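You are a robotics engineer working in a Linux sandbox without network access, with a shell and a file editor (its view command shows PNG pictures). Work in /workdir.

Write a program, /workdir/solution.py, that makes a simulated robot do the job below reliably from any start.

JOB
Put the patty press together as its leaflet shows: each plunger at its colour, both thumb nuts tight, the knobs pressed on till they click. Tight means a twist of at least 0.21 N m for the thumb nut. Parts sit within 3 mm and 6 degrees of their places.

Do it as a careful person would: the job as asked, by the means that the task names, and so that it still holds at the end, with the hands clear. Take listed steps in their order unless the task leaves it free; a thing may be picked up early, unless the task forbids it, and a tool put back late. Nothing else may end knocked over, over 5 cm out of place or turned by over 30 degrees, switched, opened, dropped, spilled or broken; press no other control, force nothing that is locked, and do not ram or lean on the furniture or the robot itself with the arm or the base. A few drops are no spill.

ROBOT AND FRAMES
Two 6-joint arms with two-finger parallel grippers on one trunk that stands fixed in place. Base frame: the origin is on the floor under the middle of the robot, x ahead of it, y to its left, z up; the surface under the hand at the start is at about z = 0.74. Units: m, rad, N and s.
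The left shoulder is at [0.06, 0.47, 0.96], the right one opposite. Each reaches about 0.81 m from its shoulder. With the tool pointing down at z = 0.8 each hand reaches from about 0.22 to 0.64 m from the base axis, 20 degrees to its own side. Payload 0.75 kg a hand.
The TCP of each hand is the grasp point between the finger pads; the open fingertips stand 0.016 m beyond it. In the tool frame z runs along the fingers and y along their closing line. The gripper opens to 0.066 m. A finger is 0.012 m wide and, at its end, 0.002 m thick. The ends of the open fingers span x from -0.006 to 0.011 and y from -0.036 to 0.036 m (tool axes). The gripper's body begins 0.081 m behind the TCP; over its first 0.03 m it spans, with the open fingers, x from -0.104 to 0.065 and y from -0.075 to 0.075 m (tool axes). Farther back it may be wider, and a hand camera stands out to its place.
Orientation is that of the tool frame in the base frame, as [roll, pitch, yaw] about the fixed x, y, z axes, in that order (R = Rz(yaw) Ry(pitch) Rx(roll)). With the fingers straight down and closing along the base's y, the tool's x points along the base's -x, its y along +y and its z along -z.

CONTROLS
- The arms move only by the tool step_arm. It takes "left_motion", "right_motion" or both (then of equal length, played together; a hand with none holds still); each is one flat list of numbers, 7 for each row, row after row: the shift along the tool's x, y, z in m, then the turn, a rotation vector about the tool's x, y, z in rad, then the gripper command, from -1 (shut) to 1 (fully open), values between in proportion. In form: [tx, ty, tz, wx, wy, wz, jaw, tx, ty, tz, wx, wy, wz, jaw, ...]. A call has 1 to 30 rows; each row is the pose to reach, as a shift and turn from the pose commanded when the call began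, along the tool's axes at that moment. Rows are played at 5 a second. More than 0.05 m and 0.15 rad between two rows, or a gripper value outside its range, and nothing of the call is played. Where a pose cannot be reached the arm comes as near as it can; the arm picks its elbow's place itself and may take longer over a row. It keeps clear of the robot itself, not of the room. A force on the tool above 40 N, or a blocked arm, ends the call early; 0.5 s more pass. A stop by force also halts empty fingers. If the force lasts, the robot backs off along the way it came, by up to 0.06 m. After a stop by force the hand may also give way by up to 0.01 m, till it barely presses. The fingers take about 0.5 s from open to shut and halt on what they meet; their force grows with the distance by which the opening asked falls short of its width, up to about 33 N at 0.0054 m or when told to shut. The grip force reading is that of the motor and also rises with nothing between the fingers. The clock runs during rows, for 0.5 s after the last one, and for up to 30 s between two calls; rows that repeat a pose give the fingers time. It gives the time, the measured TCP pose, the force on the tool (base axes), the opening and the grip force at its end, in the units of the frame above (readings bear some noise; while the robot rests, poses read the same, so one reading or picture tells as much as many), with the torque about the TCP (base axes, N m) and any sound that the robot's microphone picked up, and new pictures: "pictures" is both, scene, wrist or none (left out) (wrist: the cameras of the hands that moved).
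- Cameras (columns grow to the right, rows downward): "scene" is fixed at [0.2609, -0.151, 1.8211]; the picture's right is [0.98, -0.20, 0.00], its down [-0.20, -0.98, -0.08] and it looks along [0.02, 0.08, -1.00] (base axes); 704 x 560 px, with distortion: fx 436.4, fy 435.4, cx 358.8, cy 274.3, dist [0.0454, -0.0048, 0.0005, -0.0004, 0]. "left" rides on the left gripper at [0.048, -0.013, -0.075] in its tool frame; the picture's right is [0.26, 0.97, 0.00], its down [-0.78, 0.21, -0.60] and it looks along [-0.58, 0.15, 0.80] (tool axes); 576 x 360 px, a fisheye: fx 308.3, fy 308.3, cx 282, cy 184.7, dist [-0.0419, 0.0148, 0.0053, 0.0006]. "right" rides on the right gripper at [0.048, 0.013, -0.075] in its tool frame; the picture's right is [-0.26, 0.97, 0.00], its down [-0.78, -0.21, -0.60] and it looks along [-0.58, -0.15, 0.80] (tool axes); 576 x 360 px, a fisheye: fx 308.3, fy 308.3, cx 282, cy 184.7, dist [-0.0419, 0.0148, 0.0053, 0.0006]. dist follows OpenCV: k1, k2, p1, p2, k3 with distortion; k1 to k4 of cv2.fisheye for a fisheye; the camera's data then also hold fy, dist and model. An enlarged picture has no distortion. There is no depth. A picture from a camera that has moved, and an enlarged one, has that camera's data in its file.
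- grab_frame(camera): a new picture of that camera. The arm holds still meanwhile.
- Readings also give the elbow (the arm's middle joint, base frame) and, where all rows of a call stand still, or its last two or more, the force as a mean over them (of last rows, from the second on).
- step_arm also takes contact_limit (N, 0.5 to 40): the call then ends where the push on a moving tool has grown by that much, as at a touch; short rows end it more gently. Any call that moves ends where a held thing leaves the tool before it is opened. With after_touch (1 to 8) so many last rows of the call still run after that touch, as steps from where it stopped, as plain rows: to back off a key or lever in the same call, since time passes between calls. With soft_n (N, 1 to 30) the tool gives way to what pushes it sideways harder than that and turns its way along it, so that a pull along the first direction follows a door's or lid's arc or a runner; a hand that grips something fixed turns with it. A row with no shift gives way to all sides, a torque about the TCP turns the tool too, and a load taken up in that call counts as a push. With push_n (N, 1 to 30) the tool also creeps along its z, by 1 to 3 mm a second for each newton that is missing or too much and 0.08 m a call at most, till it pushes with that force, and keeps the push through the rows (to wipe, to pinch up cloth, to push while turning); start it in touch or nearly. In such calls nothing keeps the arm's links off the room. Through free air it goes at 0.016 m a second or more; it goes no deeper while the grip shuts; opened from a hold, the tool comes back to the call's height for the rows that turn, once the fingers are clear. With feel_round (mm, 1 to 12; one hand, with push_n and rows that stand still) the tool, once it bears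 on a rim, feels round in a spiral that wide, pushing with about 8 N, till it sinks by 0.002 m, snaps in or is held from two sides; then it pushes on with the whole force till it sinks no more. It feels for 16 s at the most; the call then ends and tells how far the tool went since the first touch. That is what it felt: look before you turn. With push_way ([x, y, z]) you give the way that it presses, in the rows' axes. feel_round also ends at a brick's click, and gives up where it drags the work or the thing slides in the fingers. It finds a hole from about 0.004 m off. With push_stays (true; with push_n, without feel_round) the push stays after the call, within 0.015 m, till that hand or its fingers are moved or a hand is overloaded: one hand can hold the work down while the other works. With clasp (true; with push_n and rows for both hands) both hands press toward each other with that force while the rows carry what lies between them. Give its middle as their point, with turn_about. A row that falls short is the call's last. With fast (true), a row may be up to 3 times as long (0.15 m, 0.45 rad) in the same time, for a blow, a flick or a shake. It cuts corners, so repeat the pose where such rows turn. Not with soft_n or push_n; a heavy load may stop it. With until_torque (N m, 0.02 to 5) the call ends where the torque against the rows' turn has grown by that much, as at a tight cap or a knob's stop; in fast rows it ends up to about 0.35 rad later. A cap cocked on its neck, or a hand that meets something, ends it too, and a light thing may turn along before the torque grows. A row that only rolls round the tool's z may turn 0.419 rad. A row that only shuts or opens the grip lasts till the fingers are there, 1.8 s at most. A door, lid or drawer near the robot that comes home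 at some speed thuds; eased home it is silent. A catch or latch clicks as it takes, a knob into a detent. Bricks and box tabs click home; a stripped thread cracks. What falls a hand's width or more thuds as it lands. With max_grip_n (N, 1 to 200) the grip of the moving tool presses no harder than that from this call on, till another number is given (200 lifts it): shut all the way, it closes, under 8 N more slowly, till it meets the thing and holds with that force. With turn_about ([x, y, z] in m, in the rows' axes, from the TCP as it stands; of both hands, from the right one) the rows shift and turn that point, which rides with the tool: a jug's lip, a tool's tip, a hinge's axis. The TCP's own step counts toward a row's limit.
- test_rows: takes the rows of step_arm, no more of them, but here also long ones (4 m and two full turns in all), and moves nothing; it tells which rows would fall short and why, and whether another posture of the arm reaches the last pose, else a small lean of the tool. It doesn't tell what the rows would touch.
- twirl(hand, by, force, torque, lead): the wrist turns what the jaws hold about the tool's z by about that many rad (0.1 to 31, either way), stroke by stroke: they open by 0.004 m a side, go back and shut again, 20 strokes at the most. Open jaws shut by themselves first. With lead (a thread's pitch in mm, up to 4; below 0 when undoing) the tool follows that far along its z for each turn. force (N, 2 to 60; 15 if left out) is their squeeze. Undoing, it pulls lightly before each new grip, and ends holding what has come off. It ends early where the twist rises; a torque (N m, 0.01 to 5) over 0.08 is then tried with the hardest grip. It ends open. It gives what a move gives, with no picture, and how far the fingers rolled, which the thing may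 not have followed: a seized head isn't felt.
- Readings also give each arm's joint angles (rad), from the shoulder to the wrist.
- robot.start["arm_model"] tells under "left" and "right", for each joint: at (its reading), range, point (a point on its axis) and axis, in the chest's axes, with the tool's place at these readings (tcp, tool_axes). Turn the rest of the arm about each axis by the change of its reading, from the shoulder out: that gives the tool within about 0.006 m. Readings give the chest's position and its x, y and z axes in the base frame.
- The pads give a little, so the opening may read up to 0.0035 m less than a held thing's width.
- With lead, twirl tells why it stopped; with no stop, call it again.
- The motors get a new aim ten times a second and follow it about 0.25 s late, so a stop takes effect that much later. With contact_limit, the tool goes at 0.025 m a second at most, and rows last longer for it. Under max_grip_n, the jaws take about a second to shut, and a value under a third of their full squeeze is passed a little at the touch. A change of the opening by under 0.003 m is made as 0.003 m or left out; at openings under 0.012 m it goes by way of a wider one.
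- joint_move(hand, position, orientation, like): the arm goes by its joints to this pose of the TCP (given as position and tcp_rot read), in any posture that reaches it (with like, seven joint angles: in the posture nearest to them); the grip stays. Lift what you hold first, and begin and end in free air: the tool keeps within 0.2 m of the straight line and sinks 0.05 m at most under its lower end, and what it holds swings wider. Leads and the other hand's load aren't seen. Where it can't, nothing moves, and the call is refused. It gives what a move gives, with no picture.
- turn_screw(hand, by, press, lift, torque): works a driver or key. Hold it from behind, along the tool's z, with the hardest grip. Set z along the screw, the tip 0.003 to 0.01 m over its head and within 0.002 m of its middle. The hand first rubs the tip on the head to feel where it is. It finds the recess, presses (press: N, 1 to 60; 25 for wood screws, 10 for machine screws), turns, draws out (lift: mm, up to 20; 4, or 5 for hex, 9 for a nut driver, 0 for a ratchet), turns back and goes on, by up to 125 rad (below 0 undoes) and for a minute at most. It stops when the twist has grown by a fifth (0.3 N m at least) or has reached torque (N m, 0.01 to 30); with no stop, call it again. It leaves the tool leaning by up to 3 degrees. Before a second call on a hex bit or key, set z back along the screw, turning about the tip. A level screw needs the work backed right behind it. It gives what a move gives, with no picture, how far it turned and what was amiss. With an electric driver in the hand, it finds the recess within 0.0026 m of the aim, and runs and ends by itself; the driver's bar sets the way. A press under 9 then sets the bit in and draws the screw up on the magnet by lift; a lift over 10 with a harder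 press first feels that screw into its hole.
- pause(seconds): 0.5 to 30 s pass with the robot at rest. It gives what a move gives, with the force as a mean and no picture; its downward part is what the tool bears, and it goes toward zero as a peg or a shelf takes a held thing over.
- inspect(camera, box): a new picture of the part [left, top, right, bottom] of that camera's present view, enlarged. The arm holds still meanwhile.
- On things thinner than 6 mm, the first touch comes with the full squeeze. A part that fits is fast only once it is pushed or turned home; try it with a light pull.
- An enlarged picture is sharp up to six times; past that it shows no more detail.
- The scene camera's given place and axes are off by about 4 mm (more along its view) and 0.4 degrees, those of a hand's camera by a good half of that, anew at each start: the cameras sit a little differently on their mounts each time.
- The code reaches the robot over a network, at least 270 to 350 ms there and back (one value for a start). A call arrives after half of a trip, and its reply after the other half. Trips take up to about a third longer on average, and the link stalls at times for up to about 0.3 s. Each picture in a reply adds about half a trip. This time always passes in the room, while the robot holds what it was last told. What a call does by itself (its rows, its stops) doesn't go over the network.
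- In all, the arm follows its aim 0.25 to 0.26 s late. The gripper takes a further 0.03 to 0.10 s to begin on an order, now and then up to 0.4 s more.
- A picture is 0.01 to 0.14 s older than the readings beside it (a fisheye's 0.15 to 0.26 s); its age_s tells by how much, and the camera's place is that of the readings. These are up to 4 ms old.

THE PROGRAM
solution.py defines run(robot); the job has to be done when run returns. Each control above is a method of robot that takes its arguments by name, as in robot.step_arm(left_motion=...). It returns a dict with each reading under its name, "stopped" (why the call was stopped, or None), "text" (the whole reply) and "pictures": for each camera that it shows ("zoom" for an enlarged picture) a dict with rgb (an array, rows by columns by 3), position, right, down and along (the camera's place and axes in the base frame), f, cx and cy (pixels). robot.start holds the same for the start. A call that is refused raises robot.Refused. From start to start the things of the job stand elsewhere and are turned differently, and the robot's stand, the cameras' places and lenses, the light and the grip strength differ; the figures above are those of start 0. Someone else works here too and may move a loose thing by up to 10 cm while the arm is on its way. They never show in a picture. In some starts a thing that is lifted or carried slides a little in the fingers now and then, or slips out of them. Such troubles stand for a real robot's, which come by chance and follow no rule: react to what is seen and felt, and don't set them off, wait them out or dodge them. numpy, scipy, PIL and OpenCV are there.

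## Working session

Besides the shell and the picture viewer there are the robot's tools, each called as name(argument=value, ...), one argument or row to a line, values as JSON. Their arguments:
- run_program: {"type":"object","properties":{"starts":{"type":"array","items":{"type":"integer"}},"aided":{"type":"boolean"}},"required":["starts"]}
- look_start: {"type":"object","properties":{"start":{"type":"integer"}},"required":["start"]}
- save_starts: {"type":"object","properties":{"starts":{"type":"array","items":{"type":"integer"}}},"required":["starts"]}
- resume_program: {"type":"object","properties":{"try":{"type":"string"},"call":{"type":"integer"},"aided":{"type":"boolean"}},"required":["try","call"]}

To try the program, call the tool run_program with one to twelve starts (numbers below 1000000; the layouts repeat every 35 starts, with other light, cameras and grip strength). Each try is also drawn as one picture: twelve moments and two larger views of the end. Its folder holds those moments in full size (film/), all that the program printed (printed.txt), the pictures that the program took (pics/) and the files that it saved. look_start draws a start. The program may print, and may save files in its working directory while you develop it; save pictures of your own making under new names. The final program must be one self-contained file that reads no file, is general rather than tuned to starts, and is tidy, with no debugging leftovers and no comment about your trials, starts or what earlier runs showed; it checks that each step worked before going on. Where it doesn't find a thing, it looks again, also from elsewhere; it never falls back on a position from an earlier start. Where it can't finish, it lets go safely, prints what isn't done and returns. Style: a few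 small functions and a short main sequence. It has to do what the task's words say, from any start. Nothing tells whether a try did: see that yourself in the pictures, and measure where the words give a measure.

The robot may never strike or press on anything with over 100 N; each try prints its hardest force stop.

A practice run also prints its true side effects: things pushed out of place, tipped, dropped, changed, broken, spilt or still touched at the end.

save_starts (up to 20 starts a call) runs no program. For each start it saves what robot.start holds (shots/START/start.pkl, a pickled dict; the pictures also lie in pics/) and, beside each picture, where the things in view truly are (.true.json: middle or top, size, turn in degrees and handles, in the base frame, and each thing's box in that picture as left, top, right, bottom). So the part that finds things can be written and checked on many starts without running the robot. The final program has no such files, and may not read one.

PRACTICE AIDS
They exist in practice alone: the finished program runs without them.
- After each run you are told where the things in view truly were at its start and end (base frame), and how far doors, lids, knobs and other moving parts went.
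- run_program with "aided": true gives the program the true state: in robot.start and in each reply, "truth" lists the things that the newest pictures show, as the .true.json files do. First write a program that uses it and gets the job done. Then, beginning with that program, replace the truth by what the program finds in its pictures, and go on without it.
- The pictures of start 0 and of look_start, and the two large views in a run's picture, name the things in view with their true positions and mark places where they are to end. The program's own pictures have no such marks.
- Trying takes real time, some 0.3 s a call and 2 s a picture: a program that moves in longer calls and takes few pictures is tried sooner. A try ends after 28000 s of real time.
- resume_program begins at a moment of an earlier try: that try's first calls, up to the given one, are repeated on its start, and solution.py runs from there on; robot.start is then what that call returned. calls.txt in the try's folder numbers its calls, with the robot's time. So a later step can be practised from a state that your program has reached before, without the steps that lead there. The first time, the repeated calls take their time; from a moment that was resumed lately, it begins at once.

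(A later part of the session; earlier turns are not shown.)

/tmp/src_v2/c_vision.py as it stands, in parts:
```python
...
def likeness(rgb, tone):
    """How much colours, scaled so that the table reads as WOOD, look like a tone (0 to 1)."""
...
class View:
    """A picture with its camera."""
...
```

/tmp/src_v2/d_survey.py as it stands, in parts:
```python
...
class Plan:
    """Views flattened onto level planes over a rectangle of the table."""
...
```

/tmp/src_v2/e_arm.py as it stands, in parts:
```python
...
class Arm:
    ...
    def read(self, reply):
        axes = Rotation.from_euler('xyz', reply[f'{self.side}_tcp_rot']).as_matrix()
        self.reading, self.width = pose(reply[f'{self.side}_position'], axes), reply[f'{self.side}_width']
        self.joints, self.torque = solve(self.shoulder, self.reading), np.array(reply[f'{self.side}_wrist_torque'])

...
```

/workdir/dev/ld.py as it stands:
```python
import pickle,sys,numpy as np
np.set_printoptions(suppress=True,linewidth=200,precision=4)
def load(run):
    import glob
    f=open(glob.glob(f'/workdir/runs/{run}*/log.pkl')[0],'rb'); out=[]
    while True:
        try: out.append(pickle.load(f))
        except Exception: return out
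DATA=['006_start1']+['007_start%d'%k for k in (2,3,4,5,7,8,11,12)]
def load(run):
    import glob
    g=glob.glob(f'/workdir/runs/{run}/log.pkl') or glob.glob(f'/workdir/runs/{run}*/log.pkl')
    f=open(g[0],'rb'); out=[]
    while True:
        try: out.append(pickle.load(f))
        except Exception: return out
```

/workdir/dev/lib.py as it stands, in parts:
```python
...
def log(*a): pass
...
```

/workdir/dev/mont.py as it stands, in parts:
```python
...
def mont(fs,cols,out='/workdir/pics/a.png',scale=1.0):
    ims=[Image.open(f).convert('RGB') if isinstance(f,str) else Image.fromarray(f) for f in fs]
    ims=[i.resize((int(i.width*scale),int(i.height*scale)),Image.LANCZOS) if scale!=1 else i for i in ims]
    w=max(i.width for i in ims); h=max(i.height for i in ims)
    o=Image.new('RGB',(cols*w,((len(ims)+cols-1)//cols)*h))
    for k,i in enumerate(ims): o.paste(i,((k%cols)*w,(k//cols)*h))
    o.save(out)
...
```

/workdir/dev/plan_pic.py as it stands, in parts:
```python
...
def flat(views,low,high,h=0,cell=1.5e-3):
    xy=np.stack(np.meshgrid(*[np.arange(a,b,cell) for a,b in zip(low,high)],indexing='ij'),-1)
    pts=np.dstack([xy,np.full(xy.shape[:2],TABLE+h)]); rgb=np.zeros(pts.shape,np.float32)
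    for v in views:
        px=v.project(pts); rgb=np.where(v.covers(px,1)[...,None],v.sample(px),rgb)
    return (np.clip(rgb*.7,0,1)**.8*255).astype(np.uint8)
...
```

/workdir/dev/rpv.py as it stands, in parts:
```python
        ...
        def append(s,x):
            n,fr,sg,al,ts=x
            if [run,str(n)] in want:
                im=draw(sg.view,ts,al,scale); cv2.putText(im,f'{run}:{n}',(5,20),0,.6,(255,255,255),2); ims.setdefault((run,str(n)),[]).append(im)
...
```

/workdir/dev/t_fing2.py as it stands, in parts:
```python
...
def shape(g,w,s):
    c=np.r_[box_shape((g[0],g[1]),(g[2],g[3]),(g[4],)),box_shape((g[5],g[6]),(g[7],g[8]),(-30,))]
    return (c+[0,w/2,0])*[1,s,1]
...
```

```bash
cd /workdir; cat src/h_bench.py src/i_job.py
```

```text
# ---------------------------------------------------------------- the bench: the map and both arms

AREA = (0.22, -0.52), (0.8, 0.58)
ON_SEAT = (1.2 * MM, 1.2 * MM, 0.5 * MM, 0.6 * DEG, 0.6 * DEG, 0)
# where to try beside a seat: along the camera's line of sight, in which it judges worst, and across it
PECKS = MM * np.array([(0, 0), (0, 0), (-1.5, 0), (1.5, 0), (0, 1.4), (0, -1.4), (-3, 0), (3, 0),
                       (-1.6, 2), (1.6, -2), (-1.6, -2), (1.6, 2)])


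def centred(frame, guide):
    """The frame, shifted level till it stands over the middle of another part's top."""
    return shifted(frame, (carry(guide.frame, guide.height * UP) - frame[:3, 3]) * (1, 1, 0))


def holds(arm, part):
    return arm.opening == 0 and abs(arm.width - GRIPS[part.kind].width + 1.5 * MM) < 4 * MM


class Bench(Body):
    def __init__(self, robot):
        super().__init__(robot)
        self.base, self.parts, self.bare = None, [], None

    @property
    def things(self):
        return [self.base] + self.parts

    def cloud(self, without=None):
        return cloud_of([thing for thing in self.things if thing is not without])

    def rest_pose(self, arm):
        place = np.array([0.28, np.sign(arm.shoulder[1]) * 0.6, 1.04])
        return grasp_pose(place, np.arctan2(*(place - arm.shoulder)[1::-1]), 0)

    def travel(self, arm, end, look=False):
        """Takes a hand over everything to a pose."""
        return self.play([arm], [route(arm, end, self.cloud(arm.held))], look=look)

    def park(self, but=()):
        for arm in self.arms:
            if arm not in but and norm(gap(arm.tool, self.rest_pose(arm))[:3]) > 0.05:
                self.travel(arm, self.rest_pose(arm))

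    def overview(self):
        """Enlarged pictures of the whole working area from above."""
        whole = View(self.robot.grab_frame(camera='scene')['pictures']['scene'])
        xs, ys = (np.linspace(low, high, count) for low, high, count in zip(*AREA, (3, 4)))
        views = []
        for x, y in product(zip(xs - 0.02, xs[1:] + 0.02), zip(ys - 0.02, ys[1:] + 0.02)):
            pixels = np.clip(whole.project(np.array(list(product(x, y, (TABLE, TABLE + 0.05))))), 0, whole.size)
            box = np.r_[pixels.min(0), pixels.max(0)].astype(int)
            if (box[2:] - box[:2]).min() > 30:
                views.append(View(self.robot.inspect(camera='scene', box=box.tolist())['pictures']['zoom']))
        return views

    def survey(self):
        """Maps the base, every part that is still loose and the bare table."""
        if self.base:
            self.park()
        for arm in self.arms:
            if arm.jolted:
                self.joint_move(arm, self.rest_pose(arm))
        views = self.overview()
        plan = Plan(views, *AREA)
        self.base = self.base or find_base(views, plan)[1]
        if self.base is None:
            raise Failed('the base was not found')
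        self.parts = [part for part in self.parts if part.fitted]
        self.parts += find_loose(views, plan, self.things)
        self.bare = plan.xy[::12, ::12][band_mean(plan.likeness('wood', 0), 0, 45)[::12, ::12] > 0.85]
        log('survey', len(self.parts), self.base.place)  # dev
        note('map', self.things)  # dev

    def look(self, arm, reply):
        """Takes in a hand's picture: how it holds its part, and where it truly is."""
        sight = Sight(arm, reply['pictures'][arm.side])
        if arm.held is None:
            sight.find_mount()
        elif not holds(arm, arm.held):
            raise Missed(f'the {arm.held} is not in the hand')
        else:
            sight.find_grip()
        sight.found = sight.locate(self.things, arm.seen_at is None) or sight.locate(self.things, True)
        note('sight', sight, self.things)  # dev
        return sight

    def find_feet(self, arm):
        """Lets an arm learn its errors from a few looks at the base."""
        toward = (self.base.place - arm.shoulder) * (1, 1, 0)
        heading = np.arctan2(toward[1], toward[0])
        self.park(but=[arm])
        for reach, lean, spin in ((0.4, 10, 0), (0.5, 20, 0.6), (0.52, 5, -0.6)):
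            place = arm.shoulder * (1, 1, 0) + toward * reach / norm(toward) + (TABLE + 0.19) * UP
            self.look(arm, self.travel(arm, grasp_pose(place, heading + spin, lean * DEG), look=True))

    def approach(self, part, team):
        """Finds a part again with each hand's camera and brings the open fingers round it."""
        def tools(clear=None):
            ends = [part.frame @ inv(grip) for grip in grips]
            return ends if clear is None else [arm.drawn_in(backed(end, way_out(part, part.frame, end) + clear))
                                               for arm, end in zip(arms, ends)]

        def find(arm, reply):
            spread = ON_SEAT if part.fitted else ON_TABLE + 3 * DEG * np.eye(6)[5] * (part.kind == 'bar')
            if self.look(arm, reply).refit(part, self.things, spread) < 0.4:
                raise Missed(f'the {part} is not where it was')
        arms, grips = [hold.arm for hold in team], [inv(hold.tool) @ part.frame for hold in team]
        self.park(but=arms)
        for index, arm in enumerate(arms):
            arm.opening = GRIPS[part.kind].opening
            find(arm, self.travel(arm, tools(4 * MM + HOVER)[index], look=True))
        reply = self.move(arms, tools(4 * MM), look=True)
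        for arm in arms:
            find(arm, reply)
        self.align(arms, tools(3 * MM), 1.2 * MM)
        self.play(arms, line_paths(arms, tools(), 4 * MM))
        if any(norm(gap(arm.tool, end)[:3]) > 5 * MM for arm, end in zip(arms, tools())):
            raise Missed(f'the fingers met something beside the {part}')
        self.align(arms, tools(), 1.2 * MM)

    def grasp(self, arms, part):
        self.set_jaws(arms, 0.0)
        log('closed', [arm.width * 1e3 for arm in arms])  # dev
        if not all(holds(arm, part) for arm in arms):
            raise Missed(f'the fingers missed the {part}')
        part.origin = part.frame
        for arm in arms:
            arm.held, arm.grip = part, inv(arm.tool) @ part.frame

    def over(self, arms, goal, height):
        """The poses of the tools that hold the part this high over its goal."""
        return [arm.drawn_in(shifted(goal @ inv(arm.grip), height * UP)) for arm in arms]

    def height_over(self, arms, goal):
        return max((arm.tool @ arm.grip - goal)[2, 3] for arm in arms)

    def bring(self, arms, goal, height):
        """Lifts the held part and takes it to a height over its goal; gives the last reply."""
        self.move(arms, [shifted(arm.tool, 20 * MM * UP) for arm in arms])
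        ends = self.over(arms, goal, height)
        if len(arms) == 1:
            return self.travel(arms[0], ends[0], look=True)
        self.move(arms, [shifted(arm.tool, max(0, (end - arm.tool)[2, 3]) * UP) for arm, end in zip(arms, ends)])
        self.move(arms, [shifted(end, (arm.tool - end)[2, 3] * UP) for arm, end in zip(arms, ends)])
        return self.move(arms, ends, look=True)

    def lower(self, arms, goal, rim):
        """Lowers the held part in steps, short ones at the rim; gives the height that is left where it stays behind."""
        aims = [aim for aim in np.r_[rim - 3 * MM, np.arange(rim - 7 * MM, 0, -12 * MM)] if aim > 1.5 * MM]
        for aim in aims + [-1.5 * MM]:
            self.play(arms, line_paths(arms, self.over(arms, goal, aim), 3 * MM))
            left = self.height_over(arms, goal)
            log('lower', aim * 1e3, [gap(goal, arm.tool @ arm.grip)[:3] * 1e3 for arm in arms])  # dev
            if left - aim > 4 * MM:
                break
        return left

    def insert(self, arms, goal, entry, guided, guide=None):
        """Lowers the held part onto its goal, trying beside it where it stays higher than guided; gives its frame."""
        left, reply = entry, self.bring(arms, goal, entry + HOVER)
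        for along, across in PECKS:
            sights = [self.look(arm, reply) for arm in arms]
            if guide:
                sights[0].refit(guide, self.things, ON_SEAT)
                goal = centred(goal, guide)
            reply = self.move(arms, self.over(arms, goal, left + 7 * MM), look=True)
            for arm in arms:
                self.look(arm, reply)
            closing = arms[0].tool[:3, 1]
            aim = shifted(goal, along * np.cross(UP, closing) + across * closing)
            self.align(arms, self.over(arms, aim, left + 4 * MM))
            note('aligned', self)  # dev
            left = self.lower(arms, aim, left)
            if left < guided:
                return shifted(aim, left * UP)
            reply = self.move(arms, [shifted(arm.tool, 12 * MM * UP) for arm in arms], look=True)
        raise Missed(f'the {arms[0].held} does not go on')

    def let_go(self, arms, part):
        """Opens the fingers and backs them off the part; gives the last reply."""
        self.set_jaws(arms, GRIPS[part.kind].opening)
        for arm in arms:
            arm.held, arm.load = None, 0.0
        return self.move(arms, [backed(arm.tool, way_out(part, part.frame, arm.tool) + 14 * MM) for arm in arms], look=True)

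    def clear_hands(self):
        """Puts back what the hands still hold, and lifts them off the work."""
        arms = [arm for arm in self.arms if arm.held and holds(arm, arm.held)]
        if arms:
            part = arms[0].held
            try:
                self.move(arms, [shifted(arm.tool, 30 * MM * UP) for arm in arms])
                self.bring(arms, part.origin, HOVER)
                self.lower(arms, part.origin, 12 * MM)
            except Missed as trouble:
                print(f'While putting the {part} back: {trouble}.')
        for arm in self.arms:
            if norm(gap(arm.tool, self.rest_pose(arm))[:3]) > 0.05:
                arm.held, arm.load = None, 0.0
                self.set_jaws([arm], min(WIDEST, max(arm.width + 10 * MM, arm.opening)))
                self.move([arm], [backed(arm.tool, 40 * MM)])
# ---------------------------------------------------------------- the job

# kind: the heights (mm over the table) of its foot when it is home, meets its first guide and is safely guided
SEATS = {'disc': (14, 22, 17.5), 'ring': (14, 29, 22), 'plunger': (29, 56, 46), 'spacer': (14, 97, 70), 'bar': (69, 133, 75),
         'nut': (81, 97, 92), 'knob': (123, 133, 129)}
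PLACES = {'spacer': POSTS, 'bar': (0,), 'nut': POSTS}
GUIDES = {'ring': 'disc', 'plunger': 'ring', 'knob': 'plunger'}
PITCH, SNUG, TIGHT, CLICK = 1.25 * MM, 0.2, 0.21, 'snap'
Leg = namedtuple('Leg', 'cost part team goal seated')


def fitted_at(bench, kind, frame):
    return next((part for part in bench.parts
                 if part.fitted and part.kind == kind and norm(gap(part.frame, frame)[:2]) < 0.02), None)


def seat_of(bench, kind, y):
    """Where a part's foot belongs."""
    seat = bench.base.frame @ pose((0, y * MM, SEATS[kind][0] * MM))
    guide = fitted_at(bench, GUIDES.get(kind), seat)
    return centred(seat, guide) if guide else seat


def free_spots(bench, part, arms):
    """Places on bare table to set a part down at, the handiest for these arms first."""
    cloud, spots = bench.cloud()[:, :2], []
    for spot in sorted(bench.bare, key=lambda xy: max(norm(xy - arm.shoulder[:2]) for arm in arms)):
        if norm(cloud - spot, axis=1).min() > 0.05 and all(norm(spot - other) > 0.05 for other in spots):
            spots.append(spot)
    return [pose([*spot, TABLE]) for spot in spots[:5]]


def nearest_arm(bench, place):
    return min(bench.arms, key=lambda arm: norm(place - arm.shoulder))


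def best_leg(bench, part, seat, cloud):
    """The next leg of a part's way: straight to its seat, or else to a spot from where that is easier."""
    home, entry, _ = np.array(SEATS[part.kind]) * MM
    starts = {arm: Stances(arm, part, part.frame, 15 * MM, cloud) for arm in bench.arms}
    ends = {arm: (Strokes if part.kind == 'nut' else Stances)(arm, part, seat, entry - home + 8 * MM, cloud) for arm in bench.arms}
    holds = [best_hold(starts[arm], ends[arm]) for arm in bench.arms]
    teams = [holds] if part.kind == 'bar' else [[hold] for hold in holds]
    legs = [Leg(max(hold.cost for hold in team), part, team, seat, True) for team in teams]
    if part.kind != 'bar' and min(hold.cost for hold in holds) > 4:
        first, second = nearest_arm(bench, part.place), nearest_arm(bench, seat[:3, 3])
        for spot in free_spots(bench, part, (first, second)):
            hold = best_hold(starts[first], Stances(first, part, spot, 15 * MM, cloud))
            onward = best_hold(Stances(second, part, spot, 15 * MM, cloud), ends[second])
            legs.append(Leg(hold.cost + onward.cost + 2 + 4 * part.moves, part, [hold], spot, False))
    return min(legs, key=lambda leg: leg.cost)


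def clearing_leg(bench, part, seat):
    """A leg that takes a neighbour, which bars the way to a part, somewhere else."""
    for other in sorted(bench.parts, key=lambda other: norm(other.place - part.place))[1:6]:
        rest = cloud_of([thing for thing in bench.things if thing not in (part, other)])
        if not other.fitted and other.kind != 'bar' and other.moves < 2 and best_leg(bench, part, seat, rest).cost < np.inf:
            arm, cloud = nearest_arm(bench, other.place), bench.cloud(other)
            start = Stances(arm, other, other.frame, 15 * MM, cloud)
            for spot in free_spots(bench, other, [arm]):
                hold = best_hold(start, Stances(arm, other, spot, 15 * MM, cloud))
                if hold.cost < np.inf:
                    return Leg(hold.cost, other, [hold], spot, False)
    raise Failed(f'no way was found to bring the {part} to its place')


def plan_leg(bench, part, seat):
    leg = best_leg(bench, part, seat, bench.cloud(part))
    if leg.cost == np.inf:
        leg = clearing_leg(bench, part, seat)
    log('plan', str(leg.part), leg.cost, [(hold.arm.side, -np.arcsin(hold.tool[2, 0]) / DEG, hold.arm.joints_for(hold.tool)[[2, 5]], hold.arm.joints_for(hold.end)[[2, 5]]) for hold in leg.team], 'relay' * (not leg.seated))  # dev
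    return leg._replace(goal=leg.team[0].end @ inv(leg.team[0].tool) @ leg.part.frame)


def next_task(bench, kind):
    """The seat to fill next, the hardest first, with the loose part that suits it; None once all are filled."""
    seats = {y: seat_of(bench, kind, y) for y in PLACES.get(kind, PEGS)}
    seats = {y: seat for y, seat in seats.items() if not fitted_at(bench, kind, seat)}
    if not seats:
        return None

    def strain(part, y):
        if part.tone in COLOURS and part.tone != bench.base.labels[PEGS.index(y)]:
            return np.inf
        return min(max(norm(spot - arm.shoulder) for spot in (part.place, seats[y][:3, 3])) for arm in bench.arms) ** 6
    loose = [part for part in bench.parts if part.kind == kind and not part.fitted]
    pairings = [list(zip(parts, seats)) for parts in permutations(loose, len(seats))]
    pairs = min(pairings, key=lambda pairs: sum(strain(*pair) for pair in pairs), default=[])
    if not pairs or max(strain(*pair) for pair in pairs) == np.inf:
        raise Missed(f'a {kind} is missing')
    part, y = max(pairs, key=lambda pair: strain(*pair))
    return part, seats[y]


def carry_out(bench, leg):
    """Takes a part along one leg of its way, and checks that it ends there."""
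    part, arms = leg.part, [hold.arm for hold in leg.team]
    home, entry, guided = np.array(SEATS[part.kind] if leg.seated else (0, 0, 5)) * MM
    bench.approach(part, leg.team)
    bench.grasp(arms, part)
    bench.heard = ''
    reached = bench.insert(arms, leg.goal, entry - home, guided - home, fitted_at(bench, GUIDES.get(part.kind), leg.goal))
    note('state', bench)  # dev
    part.frame, part.moves = reached if part.kind == 'nut' else shifted(reached, (leg.goal - reached)[2, 3] * UP), part.moves + 1
    reply = bench.let_go(arms, part)
    quality = max([bench.look(arm, reply).refit(part, bench.things, ON_SEAT) for arm in arms])
    log('placed', str(part), gap(leg.goal, reached)[:3] * 1e3, quality, truth_of(part.kind, leg.goal))  # dev
    if quality < 0.3:
        raise Missed(f'the {part} is not where it was put')
    part.fitted, part.fast = leg.seated, CLICK in bench.heard


def stance_at(bench, part, kind, frame, rise):
    """The best hand and pose to work on a part at a frame."""
    cloud = bench.cloud(part)
    stances = [kind(arm, part, frame, rise, cloud) for arm in bench.arms]
    hold, stance = min(((best_hold(stance, stance), stance) for stance in stances), key=lambda pair: pair[0].cost)
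    if hold.arm is None:
        raise Failed(f'the {part} is out of reach')
    return hold, stance


def stroke(bench, arm, start, nut, angles, enough):
    """Grips the nut at a pose, turns it through the angles till its twist is enough, and lets it go.

    Gives the angle that the fingers turned by and the greatest twist that was felt.
    """
    bench.set_jaws([arm], 0.0)
    if not holds(arm, nut):
        raise Missed('the fingers missed the nut')
    twists = []
    for angle in angles:
        bench.play([arm], line_paths([arm], [screwed(start, nut.frame, angle)], 10 * MM, 0.12))
        twists.append(arm.torque @ arm.reading[:3, 2] / arm.reading[2, 2])
        if twists[-1] > enough:
            break
    log('stroke', angle / DEG, twists, arm.width * 1e3, gap(screwed(start, nut.frame, angle), arm.tool)[:3] * 1e3, truth_of('nut', nut.frame))  # dev
    bench.set_jaws([arm], GRIPS['nut'].opening)
    return angle, max(twists)


def tighten(bench, nut):
    """Runs a nut down its post stroke by stroke, and turns it on till three fresh grips have felt it tight."""
    seat = pose([*nut.place[:2], TABLE + SEATS['nut'][0] * MM], nut.frame[:3, :3])
    hold, strokes = stance_at(bench, nut, Strokes, seat, 9 * MM)
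    arm, grip, span = hold.arm, inv(hold.tool) @ seat, strokes.stroke(hold.tool)[1]
    log('tighten', arm.side, -np.arcsin(hold.tool[2, 0]) / DEG, span / DEG, hold.cost)  # dev
    bench.approach(nut, [hold._replace(tool=nut.frame @ inv(grip))])
    turned, twist_felt, tight = 0.0, 0.0, 0
    while tight < 3 and turned < 9 * 2 * np.pi:
        left, snug = (nut.frame - seat)[2, 3], twist_felt > SNUG
        if turned:
            bench.play([arm], line_paths([arm], [nut.frame @ inv(grip)], 10 * MM, 0.12))
            bench.align([arm], [nut.frame @ inv(grip)], 1.2 * MM)
        steps = np.linspace(0, 25 * DEG, 6) if snug else np.linspace(0, span, 2 + int(span / (35 * DEG) * (left < 3 * MM)))
        angle, twist_felt = stroke(bench, arm, nut.frame @ inv(grip), nut, steps[1:], 2 * TIGHT if snug else SNUG)
        turned, tight = turned + angle, tight + (snug and twist_felt > 1.15 * TIGHT)
        nut.frame = shifted(nut.frame, -min(left, angle * PITCH / (2 * np.pi)) * UP)
    bench.let_go([arm], nut)
    if tight < 3:
        print('A nut was run down, but did not feel tight.')
    nut.fast = True


def press_on(bench, knob):
    """Presses on a knob with the shut fingertips, ever harder till it clicks."""
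    hold, _ = stance_at(bench, knob, Stances, knob.frame, 20 * MM)
    arm, axes = hold.arm, hold.tool[:3, :3]

    def touch():
        return pose(carry(knob.frame, knob.height * UP) - axes @ TIP, axes)
    bench.park(but=[arm])
    arm.opening = GRIPS['knob'].opening
    reply = bench.travel(arm, arm.drawn_in(backed(touch(), 12 * MM)), look=True)
    bench.look(arm, reply).refit(knob, bench.things, ON_SEAT)
    bench.set_jaws([arm], 0.0)
    bench.align([arm], [arm.drawn_in(shifted(touch(), 6 * MM * UP))], 1 * MM)
    bench.heard = ''
    bench.play([arm], line_paths([arm], [touch()], 3 * MM))
    for force in range(4, 37, 4):
        if CLICK not in bench.heard:
            bench.play([arm], [[arm.joints_for(touch())] * 2], [-force * UP] * 2)
            log('press', force, gap(touch(), arm.tool)[:3] * 1e3, truth_of('knob', knob.frame))  # dev
    knob.fast = CLICK in bench.heard
    bench.move([arm], [backed(touch(), 25 * MM)])
    if not knob.fast:
        raise Missed(f'the {knob} did not click')


def fit_all(bench, kind):
    """Does one step of the leaflet."""
    fasten = {'nut': tighten, 'knob': press_on}.get(kind)
    for _ in range(12):
        try:
            for part in bench.parts:
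                if fasten and part.kind == kind and part.fitted and not part.fast:
                    note('state', bench)  # dev
                    fasten(bench, part)
            note('state', bench)  # dev
            task = next_task(bench, kind)
            if task is None:
                return
            carry_out(bench, plan_leg(bench, *task))
        except Missed as trouble:
            print(f'Looking again: {trouble}.')
            log('MISSED', trouble)  # dev
            note('state', bench)  # dev
            if sum('missing' in l for l in open('log.txt')) > 1: raise Failed('dev: missing twice')  # dev
            bench.clear_hands()
            bench.survey()
    raise Failed(f'not every {kind} could be fitted')


def run(robot):
    robot = Rec(robot)  # dev
    bench = Bench(robot)
    try:
        bench.survey()
        for arm in bench.arms:
            bench.find_feet(arm)
        for kind in SEATS:
            fit_all(bench, kind)
        print('The patty press is put together.')
    except Failed as trouble:
        print(f'Not done: {trouble}.')
        bench.clear_hands()
    bench.park()
```

```bash
cd /workdir; cat dev/rec.py dev/lib.py dev/st.py dev/plan_pic.py dev/t_plan.py dev/resume.sh dev/ov.py; ls runs | tr '\n' ' '
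```

```text
# ---- dev recorder ----
import pickle as _pk
import numpy as np
DEBUG = False
_REC = []
class Rec:
    def __init__(s, robot):
        s._r=robot; s.Refused=robot.Refused; s.start=robot.start; s._f=open('log.pkl','wb'); s.n=0; _REC[:]=[s]; s.last=robot.start
        s._dump('start',{},robot.start)
    def _dump(s,name,kw,r):
        _pk.dump((s.n,name,kw,r),s._f); s._f.flush(); s.n+=1
    def note(s,name,**kw):
        _pk.dump((s.n-1,'note:'+name,kw,None),s._f); s._f.flush()
    def __getattr__(s,name):
        def call(**kw):
            try: r=getattr(s._r,name)(**kw)
            except s.Refused as e:
                print('REFUSED',name,e); raise
            s._dump(name,kw,r); s.last=r; s.truth=r.get("truth") or getattr(s,"truth",[]); return r
        return call
def _fmt(x):
    if isinstance(x,str): return x
    if isinstance(x,(int,np.integer)): return str(x)
    if isinstance(x,(float,np.floating)): return f'{x:.2f}'
    if isinstance(x,(list,tuple,np.ndarray)): return '['+' '.join(_fmt(y) for y in x)+']'
    return str(x)
def log(*a): print(_REC[0].n-1 if _REC else '',*[_fmt(x) for x in a],flush=True,file=open('log.txt','a'))
def _things(ts): return [(t.kind,t.tone,t.frame.copy(),t.labels,t.fitted) for t in ts]
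def note(name,*a):
    if not _REC: return
    if name=='map': _REC[0].note(name,things=_things(a[0]))
    elif name=='sight':
        s,ts=a; arm=s.arm; f=s.hiders()
        _REC[0].note(name,side=arm.side,cam=s.view.frame.copy(),tool=arm.tool,things=_things(ts),fingers=_things(f),held=ts.index(arm.held) if arm.held else None,wood=s.picture.wood,error=arm.error.copy(),doubt=arm.doubt.copy(),grip=arm.grip,lens=list(arm.lens_shifts))
    elif name in('state','aligned'): _REC[0].note(name,state=_state(a[0]))
    else: _REC[0].note(name,args=a)
def _state(b):
    ts=b.things
    return dict(things=_things(ts),more=[dict(fast=t.fast,moves=t.moves,origin=t.origin) for t in ts],bare=b.bare,arms=[{**a.__dict__,'held':ts.index(a.held) if a.held else None} for a in b.arms])
def restore(robot,st):
    b=Bench.__new__(Bench); b.robot=robot; b.heard=''; ts=[]
    for k,t,f,l,fit in st['things']: p=Part(k,t,f,l); p.fitted=fit; ts.append(p)
    for p,m in zip(ts,st.get('more',[])): p.__dict__.update(m)
    b.base,b.parts,b.bare=ts[0],ts[1:],st['bare']; b.arms=[]
    for d in st['arms']:
        a=Arm.__new__(Arm); a.__dict__.update(d); a.held=None if d['held'] is None else ts[d['held']]; b.arms.append(a); a.__dict__.setdefault("jolted",False)
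    return b
def truth_of(kind,frame):
    T=[t for t in getattr(_REC[0],'truth',[]) if (kind in t['name'] and ('knob' in t['name'])==(kind=='knob'))]
    if not T: return ''
    t=min(T,key=lambda t:norm(np.array(t['centre'])-frame[:3,3]))
    return f"true {t['centre']} tilt {t['tilt']} yaw {t['yaw']}"
import glob
DEBUG=False
for _f in sorted(glob.glob('/workdir/src/[a-y]_*.py')): exec(compile(open(_f).read(),_f,'exec'))
from ld import load,DATA
from mont import mont
def draw(view,parts,things,scale=1,motion=np.eye(4),reach=2):
    img=cv2.resize(view.lens['rgb'],None,fx=scale,fy=scale,interpolation=cv2.INTER_CUBIC).copy()
    e=Edges(view,parts,things)
    if len(e.points):
        px,_=e.in_picture(view,motion); f,n,s=e.search(view,motion,reach)
        for p,q,w in zip(px,f,s):
            c=(0,255,0) if w>.5 and norm(p-q)<1.5 else (255,0,255)
            cv2.circle(img,tuple(int(round(((x+.5)*scale-.5)*16)) for x in p),14,c,-1,cv2.LINE_AA,4)
    return img
def survey_of(L):
    V=[View(r['pictures']['zoom']) for n,name,kw,r in L if name=='inspect' and kw['camera']=='scene'][:5]
    plan=Plan(V,(.2,-.5),(.8,.6)); s,base=find_base(V,plan)
    return V,base,find_loose(V,plan,[base]),s
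def wrist_pics(L,h=None):
    out=[];last=None
    for n,name,kw,r in L:
        if r is None: continue
        if 'left_position' in r: last=r
        for c,p in r.get('pictures',{}).items():
            cam=kw['camera'] if c=='zoom' else c
            if cam!='scene' and (h is None or cam==h): out.append((cam,p,last,n))
    return out
def log(*a): pass
def note(*a): pass
def truth_of(*a): return ''
def scatter(P,xl,yl,title='',size=560,lines=()):
    im=np.full((size,size,3),255,np.uint8); f=lambda x,y:(int((x-xl[0])/(xl[1]-xl[0])*size),int(size-(y-yl[0])/(yl[1]-yl[0])*size))
    for lim,ax in((xl,0),(yl,1)):
        st=10**np.floor(np.log10((lim[1]-lim[0])/3)); st*=5 if (lim[1]-lim[0])/st>16 else 1
        for v in np.arange(np.ceil(lim[0]/st)*st,lim[1],st):
            a,b=(f(v,yl[0]),f(v,yl[1])) if ax==0 else (f(xl[0],v),f(xl[1],v))
            cv2.line(im,a,b,(120,)*3 if abs(v)<1e-9 else (220,)*3,1); cv2.putText(im,'%g'%round(v,6),(a[0]+2,a[1]-3),0,.4,(0,0,0),1)
    for a,b in lines: cv2.line(im,f(*a),f(*b),(0,0,0),1)
    for p in P:
        k=int(p[2]) if len(p)>2 else 0; c=cv2.cvtColor(np.uint8([[[k*47%180,255,140+k*53%100]]]),cv2.COLOR_HSV2RGB)[0,0]
        cv2.circle(im,f(p[0],p[1]),2,tuple(int(x) for x in c),-1)
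    cv2.putText(im,title,(40,20),0,.6,(0,0,0),2); cv2.rectangle(im,(0,0),(size-1,size-1),(0,0,0)); return im
exec(open('lib.py').read())
import pickle,os
exec(open('rec.py').read().split("def _things")[1].join(["def _things",""]).split("def note")[0])
exec("def restore"+open('rec.py').read().split("def restore")[1].split("def truth_of")[0])
def states(run):
    f=f'/tmp/st_{run}.pkl'
    if not os.path.exists(f): pickle.dump([(n,kw['state']) for n,name,kw,r in load(run) if name=='note:state'],open(f,'wb'))
    return pickle.load(open(f,'rb'))
def bench_at(run,n=None):
    S=states(run); return restore(None,(S[-1] if n is None else [s for s in S if s[0]==n][-1])[1])
exec(open('lib.py').read())
import sys,pickle
def first(run):
    f=open(f'/workdir/runs/{run}/log.pkl','rb'); V=[];whole=None;th=None
    while True:
        n,name,kw,r=pickle.load(f)
        if name=='grab_frame' and whole is None: whole=View(r['pictures']['scene'])
        if name=='inspect': V.append(View(r['pictures']['zoom']))
        if name=='note:map': return whole,V,kw['things']
def flat(views,low,high,h=0,cell=1.5e-3):
    xy=np.stack(np.meshgrid(*[np.arange(a,b,cell) for a,b in zip(low,high)],indexing='ij'),-1)
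    pts=np.dstack([xy,np.full(xy.shape[:2],TABLE+h)]); rgb=np.zeros(pts.shape,np.float32)
    for v in views:
        px=v.project(pts); rgb=np.where(v.covers(px,1)[...,None],v.sample(px),rgb)
    return (np.clip(rgb*.7,0,1)**.8*255).astype(np.uint8)
if __name__=='__main__':
    ims=[]
    low,high=(.15,-.65),(.95,.85)
    for run in sys.argv[2:]:
        w,V,th=first(run)
        im=np.ascontiguousarray(flat([w]+V,low,high,0,1.7e-3)[::-1,::-1])
        for x in np.arange(.2,.95,.1): 
            r=int((high[0]-x)/1.7e-3); cv2.line(im,(0,r),(8,r),(255,255,255),1); cv2.putText(im,'%.1f'%x,(10,r),0,.35,(255,255,255),1)
        for y in np.arange(-.6,.85,.1): 
            c=int((high[1]-y)/1.7e-3); cv2.line(im,(c,0),(c,8),(255,255,255),1); cv2.putText(im,'%.1f'%y,(c-10,20),0,.35,(255,255,255),1)
        cv2.putText(im,run,(700,450),0,.6,(255,255,255),2); ims.append(im)
    mont(ims,int(sys.argv[1]))
exec(open('lib.py').read())
import pickle,time,sys,os
from rec import _fmt
def log(*a): print(*[_fmt(x) for x in a]) if VERB else None
VERB=len(sys.argv)>1
if not os.path.exists('maps2.pkl'):
    M={}
    for run in DATA:
        L=load(run); V,base,parts,s=survey_of(L); plan=Plan(V,*AREA)
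        M[run]=({k:v for k,v in L[0][3].items() if k!='pictures'},[(p.kind,p.tone,p.frame,p.labels) for p in [base]+parts],plan.xy[::12, ::12][band_mean(plan.likeness('wood', 0), 0, 45)[::12, ::12] > 0.85])
    pickle.dump(M,open('maps2.pkl','wb'))
for run,(st,ts,bare) in pickle.load(open('maps2.pkl','rb')).items():
    if VERB and not any(run.endswith('start'+a) for a in sys.argv[1:]): continue
    class R: start=st
    b=Bench(R); ts=[Part(*t) for t in ts]; b.base,b.parts,b.bare=ts[0],ts[1:],bare; t=time.time(); out=[]
    for kind in SEATS:
        try:
            while task:=next_task(b,kind):
                leg=plan_leg(b,*task); part=leg.part; out.append(f"{part.kind[:2]}{'*'*(not leg.seated)}:"+'/'.join(f"{-np.arcsin(h.tool[2,0])/DEG:.0f}({h.cost:.0f})" for h in leg.team)); part.frame=leg.goal; part.fitted=leg.seated; part.moves+=1
        except Failed as e: out.append(f'FAILED {e} {part.place}')
    print(run,b.base.place[:2],f'{time.time()-t:.0f}s',' '.join(out))
#!/bin/bash
# resume.sh RUN CALL extra.py : dev build with the state noted at that call embedded
cd /workdir/dev
python - "$1" "$2" > /tmp/state.py <<'PY'
import sys,pickle,base64
from ld import load
S=[kw['state'] for n,name,kw,r in load(sys.argv[1]) if name in('note:state','note:aligned') and n==int(sys.argv[2])]
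print("import base64\nSTATE=_pk.loads(base64.b64decode(%r))"%base64.b64encode(pickle.dumps(S[-1])))
PY
cd ..; dev/build.sh dev "/tmp/state.py $3"
# ov.py run cols scale n1 n2 ... : overlays of the sights at these calls
import sys,os; os.chdir('/workdir/dev')
exec(open('lib.py').read())
def mk(ts):
    out=[]
    for k,t,f,l,fit in ts: p=Part(k,t,f,l); p.fitted=fit; out.append(p)
    return out
def sights(run):
    out=[];rep={}
    for n,name,kw,r in load(run):
        if r is not None: rep[n]=r
        if name=='note:sight':
            m=max(k for k in rep if k<=n and kw['side'] in rep[k].get('pictures',{}))
            v=View(rep[m]['pictures'][kw['side']],kw['wood']); v.frame=kw['cam']; out.append((n,v,mk(kw['things']),mk(kw['fingers']),kw,rep[m]))
    return out
if __name__=='__main__':
    run,cols,scale=sys.argv[1],int(sys.argv[2]),float(sys.argv[3]); want=[int(x) for x in sys.argv[4:]]
    ims=[]
    for n,v,ts,fs,kw,r in sights(run):
        if n in want:
            im=draw(v,ts,ts+fs,scale); cv2.putText(im,str(n),(5,20),0,.7,(255,255,255),2); ims.append(im)
    mont(ims,cols)
002_start0 003_start0 004_start0 005_start0 006_start1 007_start11 007_start12 007_start2 007_start3 007_start4 007_start5 007_start7 007_start8 008_start0 008_start1 008_start2 009_start0 010_start1 011_start1 011_start12 012_start0 012_start3 012_start7 013_start0 013_start1 013_start12 013_start2 013_start3 013_start5 014_start1 015_start1 016_start1 017_start1 018_start0 018_start10 018_start11 018_start12 018_start2 018_start3 018_start4 018_start5 018_start6 018_start7 018_start8 018_start9 019_start1 019_start13 019_start14 019_start15 019_start16 019_start17 019_start18 019_start19 
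```

View /workdir/start0/pics/000_scene.png

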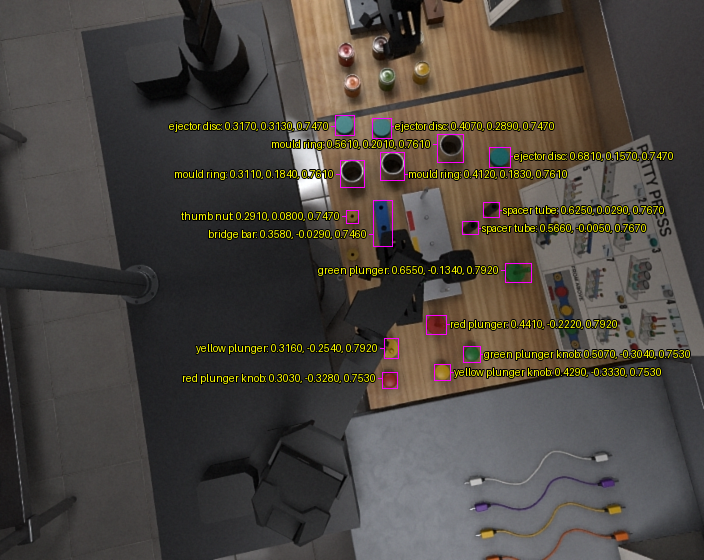

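```bash
cd /workdir/dev; export OMP_NUM_THREADS=1; cat > mk_first.py <<'E'
exec(open('plan_pic.py').read().split("if __name__")[0])
import glob,os
M={}
for d in sorted(glob.glob('/workdir/runs/01[89]_*')):
    run=os.path.basename(d); f=open(d+'/log.pkl','rb'); P=[];st=None
    while True:
        n,name,kw,r=pickle.load(f)
        if name=='start': st={k:v for k,v in r.items() if k!='pictures'}
        if name=='grab_frame' and not P: P.append(r['pictures']['scene'])
        if name=='inspect': P.append(r['pictures']['zoom'])
        if name=='note:map': break
    M[int(run.split('start')[1])]=(st,P,kw['things'])
pickle.dump(dict(sorted(M.items())),open('/tmp/firsts.pkl','wb'))
E
python mk_first.py; ls -la /tmp/firsts.pkl; python plan_pic.py 2 018_start4 018_start2 018_start8 019_start15
```

```text
-rw-r--r-- 1 agent agent 166586442 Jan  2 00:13 /tmp/firsts.pkl
```

View /workdir/pics/a.png

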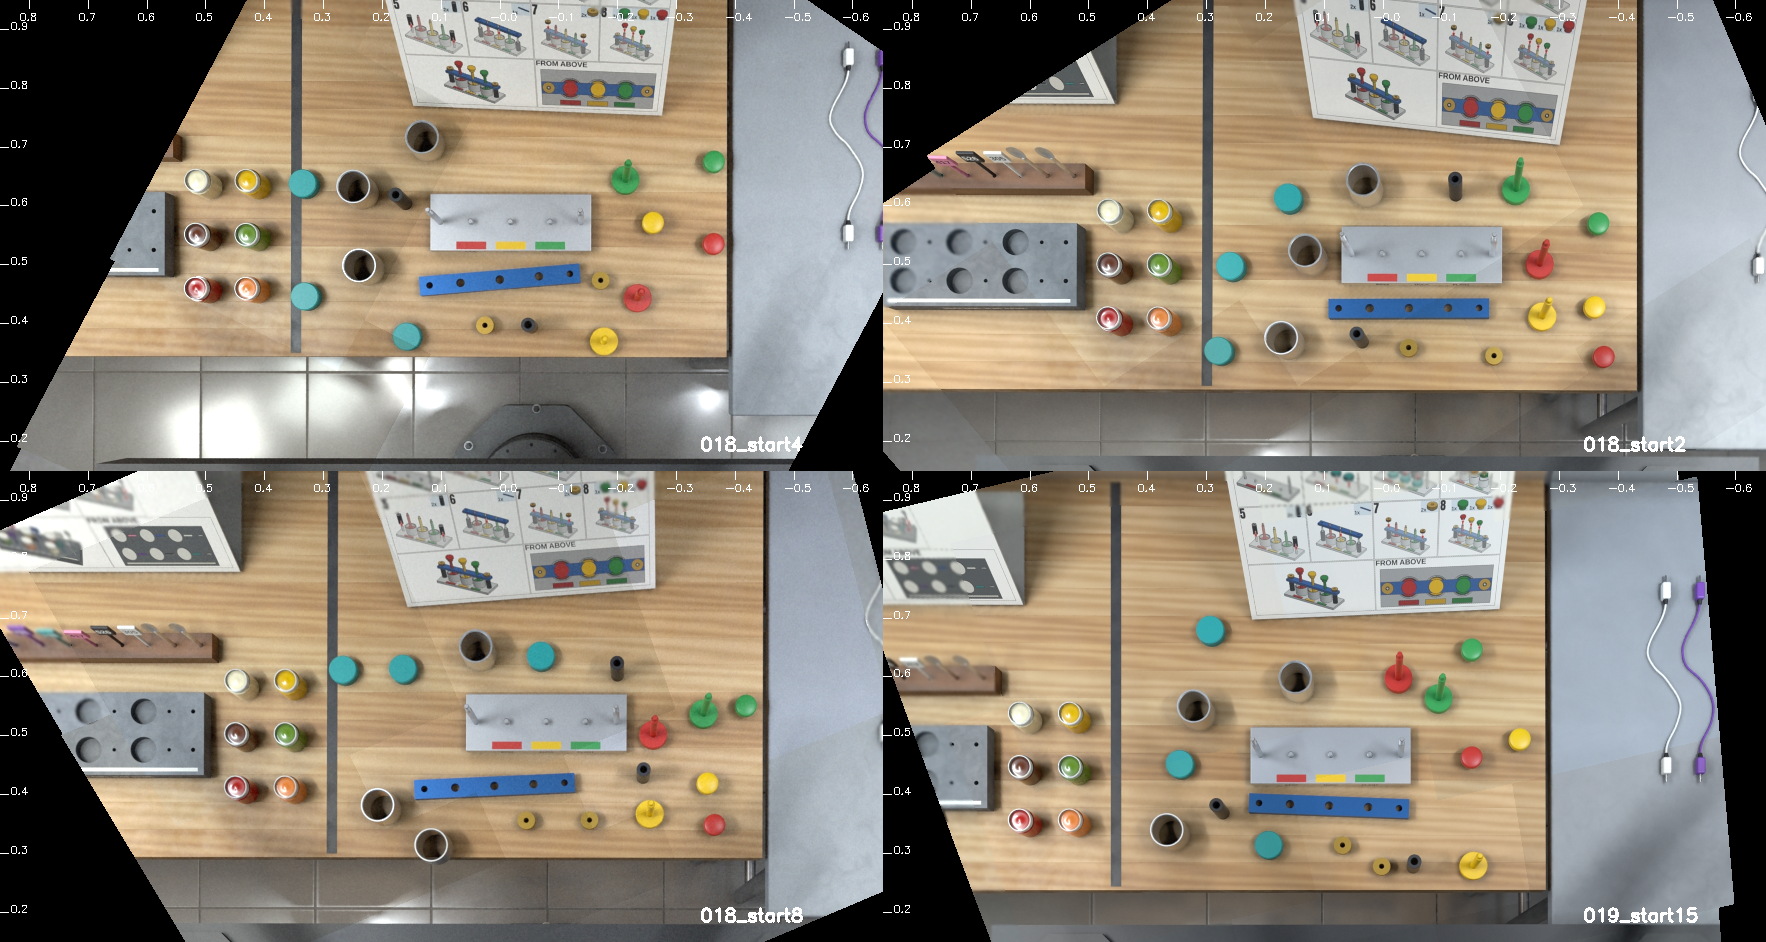

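```bash
cd /workdir; grep -n -E "MISSED|TEXT" runs/018_start0/log.txt | head; echo; grep -n -E "MISSED|TEXT" runs/018_start10/log.txt | head -20; for r in runs/018_*; do echo $r; grep -i -E "slid|slip|moved|dropp" $r/printed.txt | head -5; done; ls runs/018_start0
```

```text
221:204 TEXT [heard: thud stopped in row 10 (left hand): the held thing left the tool; the commanded pose is now the measured one]
222:204 MISSED stopped in row 10 (left hand): the held thing left the tool; the commanded pose is now the measured one
225:216 MISSED a ring is missing
227:223 MISSED a ring is missing

475:540 TEXT [stopped in row 6 (right hand): the held thing left the tool; the commanded pose is now the measured one]
476:540 MISSED stopped in row 6 (right hand): the held thing left the tool; the commanded pose is now the measured one
557:779 TEXT [stopped in row 6 (right hand): the held thing left the tool; the commanded pose is now the measured one]
558:779 MISSED stopped in row 6 (right hand): the held thing left the tool; the commanded pose is now the measured one
566:792 MISSED the nut is not where it was
574:805 MISSED the nut is not where it was
582:818 MISSED the nut is not where it was
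590:831 MISSED the nut is not where it was
598:844 MISSED the nut is not where it was
606:857 MISSED the nut is not where it was
614:870 MISSED the nut is not where it was
622:883 MISSED the nut is not where it was
runs/018_start0
runs/018_start10
runs/018_start11
runs/018_start12
runs/018_start2
runs/018_start3
runs/018_start4
runs/018_start5
runs/018_start6
runs/018_start7
runs/018_start8
runs/018_start9
calls.txt
film
film.png
log.pkl
log.txt
pics
printed.txt
solution.py
```

```bash
cd /workdir; sed -n 212,228p runs/018_start0/log.txt | cut -c1-200; echo; sed -n 466,482p runs/018_start10/log.txt | cut -c1-200; echo; sed -n 548,566p runs/018_start10/log.txt | cut -c1-200; cd dev; cat > tmp1.py <<'E'
from ld import load
import numpy as np
for run,ns,side in (('018_start0',range(200,206),'left'),('018_start10',list(range(536,542))+list(range(775,781)),'right')):
    for n,name,kw,r in load(run):
        if n in ns and r is not None and 'time' in r:
            print(run,n,name,r['time'],r[side+'_position'],r[side+'_width'],len(kw.get(side+'_motion',[]))//7,r['stopped'], r.get('heard'))
E
python tmp1.py
```

```text
197 locate left 0.79 461 [-1.14 1.22 -0.57 0.28 0.12 0.23] [0.20 0.16 0.31 0.11 0.14 0.07]
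197 refit ring 0.78 [0.01 -0.00 0.00 0.00 0.00 0.00]
198 mount [0.69 0.62] [-0.43 0.56 1.44]
198 locate left 0.82 485 [0.90 -0.38 -0.42 -0.07 -0.09 0.04] [0.13 0.11 0.21 0.09 0.13 0.06]
198 refit ring 0.79 [0.01 -0.00 0.00 0.00 0.00 0.00]
199 align 0 [[-0.35 -1.06 -1.05 4.70 5.73 0.36]] [-0.24]
201 align 0 [[-0.29 0.03 -1.11 -1.26 4.68 -1.04]] [-0.72]
202 closed [53.90]
203 route 20.22 6
204 TEXT [heard: thud stopped in row 10 (left hand): the held thing left the tool; the commanded pose is now the measured one]
204 MISSED stopped in row 10 (left hand): the held thing left the tool; the commanded pose is now the measured one
206 route 40.00 1
216 survey 16 [0.47 -0.03 0.74]
216 MISSED a ring is missing
223 survey 16 [0.47 -0.03 0.74]
223 MISSED a ring is missing

533 locate right 0.95 192 [-0.04 -0.42 0.05 -0.06 0.16 0.10] [0.30 0.27 0.34 0.19 0.17 0.16]
533 refit nut 1.00 [-0.04 0.04 0.00 0.00 0.00 0.00]
534 mount [0.60 0.66] [0.30 -3.08 -2.29]
534 locate right 0.97 156 [0.59 0.01 0.31 -0.03 -0.02 0.15] [0.24 0.24 0.33 0.19 0.17 0.16]
534 refit nut 0.98 [-0.02 0.01 0.00 0.00 0.00 0.00]
535 align 0 [[-0.13 0.98 -0.58 -1.20 -2.66 -1.30]] [-0.74]
537 align 0 [[-0.37 -0.43 0.35 -2.89 2.91 -0.16]] [-0.45]
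538 closed [28.90]
539 route 21.33 7
540 TEXT [stopped in row 6 (right hand): the held thing left the tool; the commanded pose is now the measured one]
540 MISSED stopped in row 6 (right hand): the held thing left the tool; the commanded pose is now the measured one
542 route 40.00 1
552 survey 17 [0.46 -0.02 0.74]
552 plan nut 3.83 [[right 14.00 [1.83 -0.53] [1.07 -2.07]]] 
552 route 29.04 1
553 mount [0.64 0.54] [-0.02 -3.04 -2.13]
553 locate right 0.79 516 [-0.99 0.46 -0.02 -0.04 0.23 -0.05] [0.29 0.26 0.31 0.10 0.19 0.14]

727 align 0 [[-0.80 0.79 -1.39 -0.07 1.70 1.30]] [0.39]
732 stroke 120.00 [-0.05 0.02 -0.01 -0.13] 28.10 [0.43 -0.98 0.75] true [0.47, -0.143, 0.83] tilt 180 yaw -165.0
738 align 3 [[-0.80 0.58 1.31 -0.60 0.83 1.29]] [1.42]
743 stroke 120.00 [0.03 -0.06 0.04 -0.01] 28.50 [0.62 -0.76 -1.56] true [0.469, -0.143, 0.829] tilt 180 yaw 76.0
750 align 4 [[-0.90 1.69 -0.99 2.35 0.29 -0.75]] [0.19]
755 stroke 120.00 [0.00 0.07 -0.03 -0.10] 28.10 [0.02 -1.08 0.16] true [0.469, -0.143, 0.829] tilt 180 yaw -45.0
762 align 4 [[-0.10 1.78 -0.39 2.34 0.28 -0.76]] [0.31]
767 stroke 120.00 [0.02 -0.07 -0.00 0.10] 28.10 [0.13 -0.98 -0.15] true [0.469, -0.143, 0.828] tilt 180 yaw -164.0
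774 align 4 [[-1.00 0.88 -0.09 2.55 2.49 1.61]] [1.06]
779 TEXT [stopped in row 6 (right hand): the held thing left the tool; the commanded pose is now the measured one]
779 MISSED stopped in row 6 (right hand): the held thing left the tool; the commanded pose is now the measured one
781 route 29.66 1
790 survey 17 [0.46 -0.02 0.74]
790 tighten right 21.02 120.00 5.59
790 route 27.48 1
792 mount [0.46 0.57] [0.68 -3.09 -2.90]
792 locate right 0.72 447 [1.93 1.67 -0.23 0.15 0.00 0.41] [0.29 0.21 0.38 0.10 0.13 0.10]
792 refit nut 0.31 [1.28 -1.19 -0.23 0.07 0.08 0.00]
792 MISSED the nut is not where it was
018_start0 200 step_arm 501.4 [0.5616, 0.1985, 0.7815] 0.0658 12 None None
018_start0 201 step_arm 503.2 [0.5619, 0.1984, 0.7811] 0.0658 5 None None
018_start0 202 step_arm 504.9 [0.562, 0.1986, 0.7808] 0.0539 3 None None
018_start0 203 step_arm 507.0 [0.5608, 0.1997, 0.7969] 0.0539 6 None None
018_start0 204 step_arm 510.4 [0.5226, 0.1177, 0.8989] 0.0 20 stopped in row 10 (left hand): the held thing left the tool; the commanded pose is now the measured one thud
018_start0 205 step_arm 512.2 [0.5226, 0.1182, 0.8988] 0.0099 3 None None
018_start10 536 step_arm 1391.2 [0.3731, -0.2057, 0.762] 0.0417 10 None None
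018_start10 537 step_arm 1393.0 [0.3737, -0.2039, 0.762] 0.0417 5 None None
018_start10 538 step_arm 1394.6 [0.3733, -0.2041, 0.762] 0.0289 3 None None
018_start10 539 step_arm 1396.6 [0.3724, -0.2045, 0.7808] 0.0289 6 None None
018_start10 540 step_arm 1399.2 [0.371, -0.205, 0.8992] 0.0 18 stopped in row 6 (right hand): the held thing left the tool; the commanded pose is now the measured one None
018_start10 541 step_arm 1400.8 [0.3709, -0.205, 0.8992] 0.0101 3 None None
018_start10 775 step_arm 1979.5 [0.4716, -0.1439, 0.8425] 0.0281 3 None None
018_start10 776 step_arm 1982.3 [0.4705, -0.1441, 0.8426] 0.0289 10 None None
018_start10 777 step_arm 1985.1 [0.4698, -0.1436, 0.8428] 0.0289 10 None None
018_start10 778 step_arm 1987.9 [0.4717, -0.1383, 0.8434] 0.0281 10 None None
018_start10 779 step_arm 1990.4 [0.4754, -0.1397, 0.8551] 0.0 10 stopped in row 6 (right hand): the held thing left the tool; the commanded pose is now the measured one None
018_start10 780 step_arm 1992.1 [0.4758, -0.1394, 0.8556] 0.0101 3 None None
```

```bash
cd /workdir/dev; export OMP_NUM_THREADS=1; cat > tmp1.py <<'E'
exec(open('plan_pic.py').read().split("if __name__")[0])
ims=[]
for run,lo,hi,c in (('018_start0',206,216,(.482,.177)),('018_start10',542,552,(.37,-.2))):
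    V=[View(r['pictures']['zoom']) for n,name,kw,r in load(run) if name=='inspect' and lo<n<=hi]
    low,high=np.array(c)-.09,np.array(c)+.09
    im=np.ascontiguousarray(flat(V,low,high,0.015,.4e-3)[::-1,::-1]); ims.append(im)
    p=Plan(V,low,high); l=p.likeness('wood',15); ims.append(cv2.resize(np.dstack([(l*255).astype(np.uint8)]*3)[::-1,::-1],im.shape[1::-1]))
    print([ (v.size,v.lens['f']) for v in V][:2])
mont(ims,4)
E
python tmp1.py
```

```text
[(array([704, 563]), 1215.8), (array([704, 563]), 1281.8)]
[(array([704, 563]), 1413.4), (array([704, 563]), 1441.1)]
```

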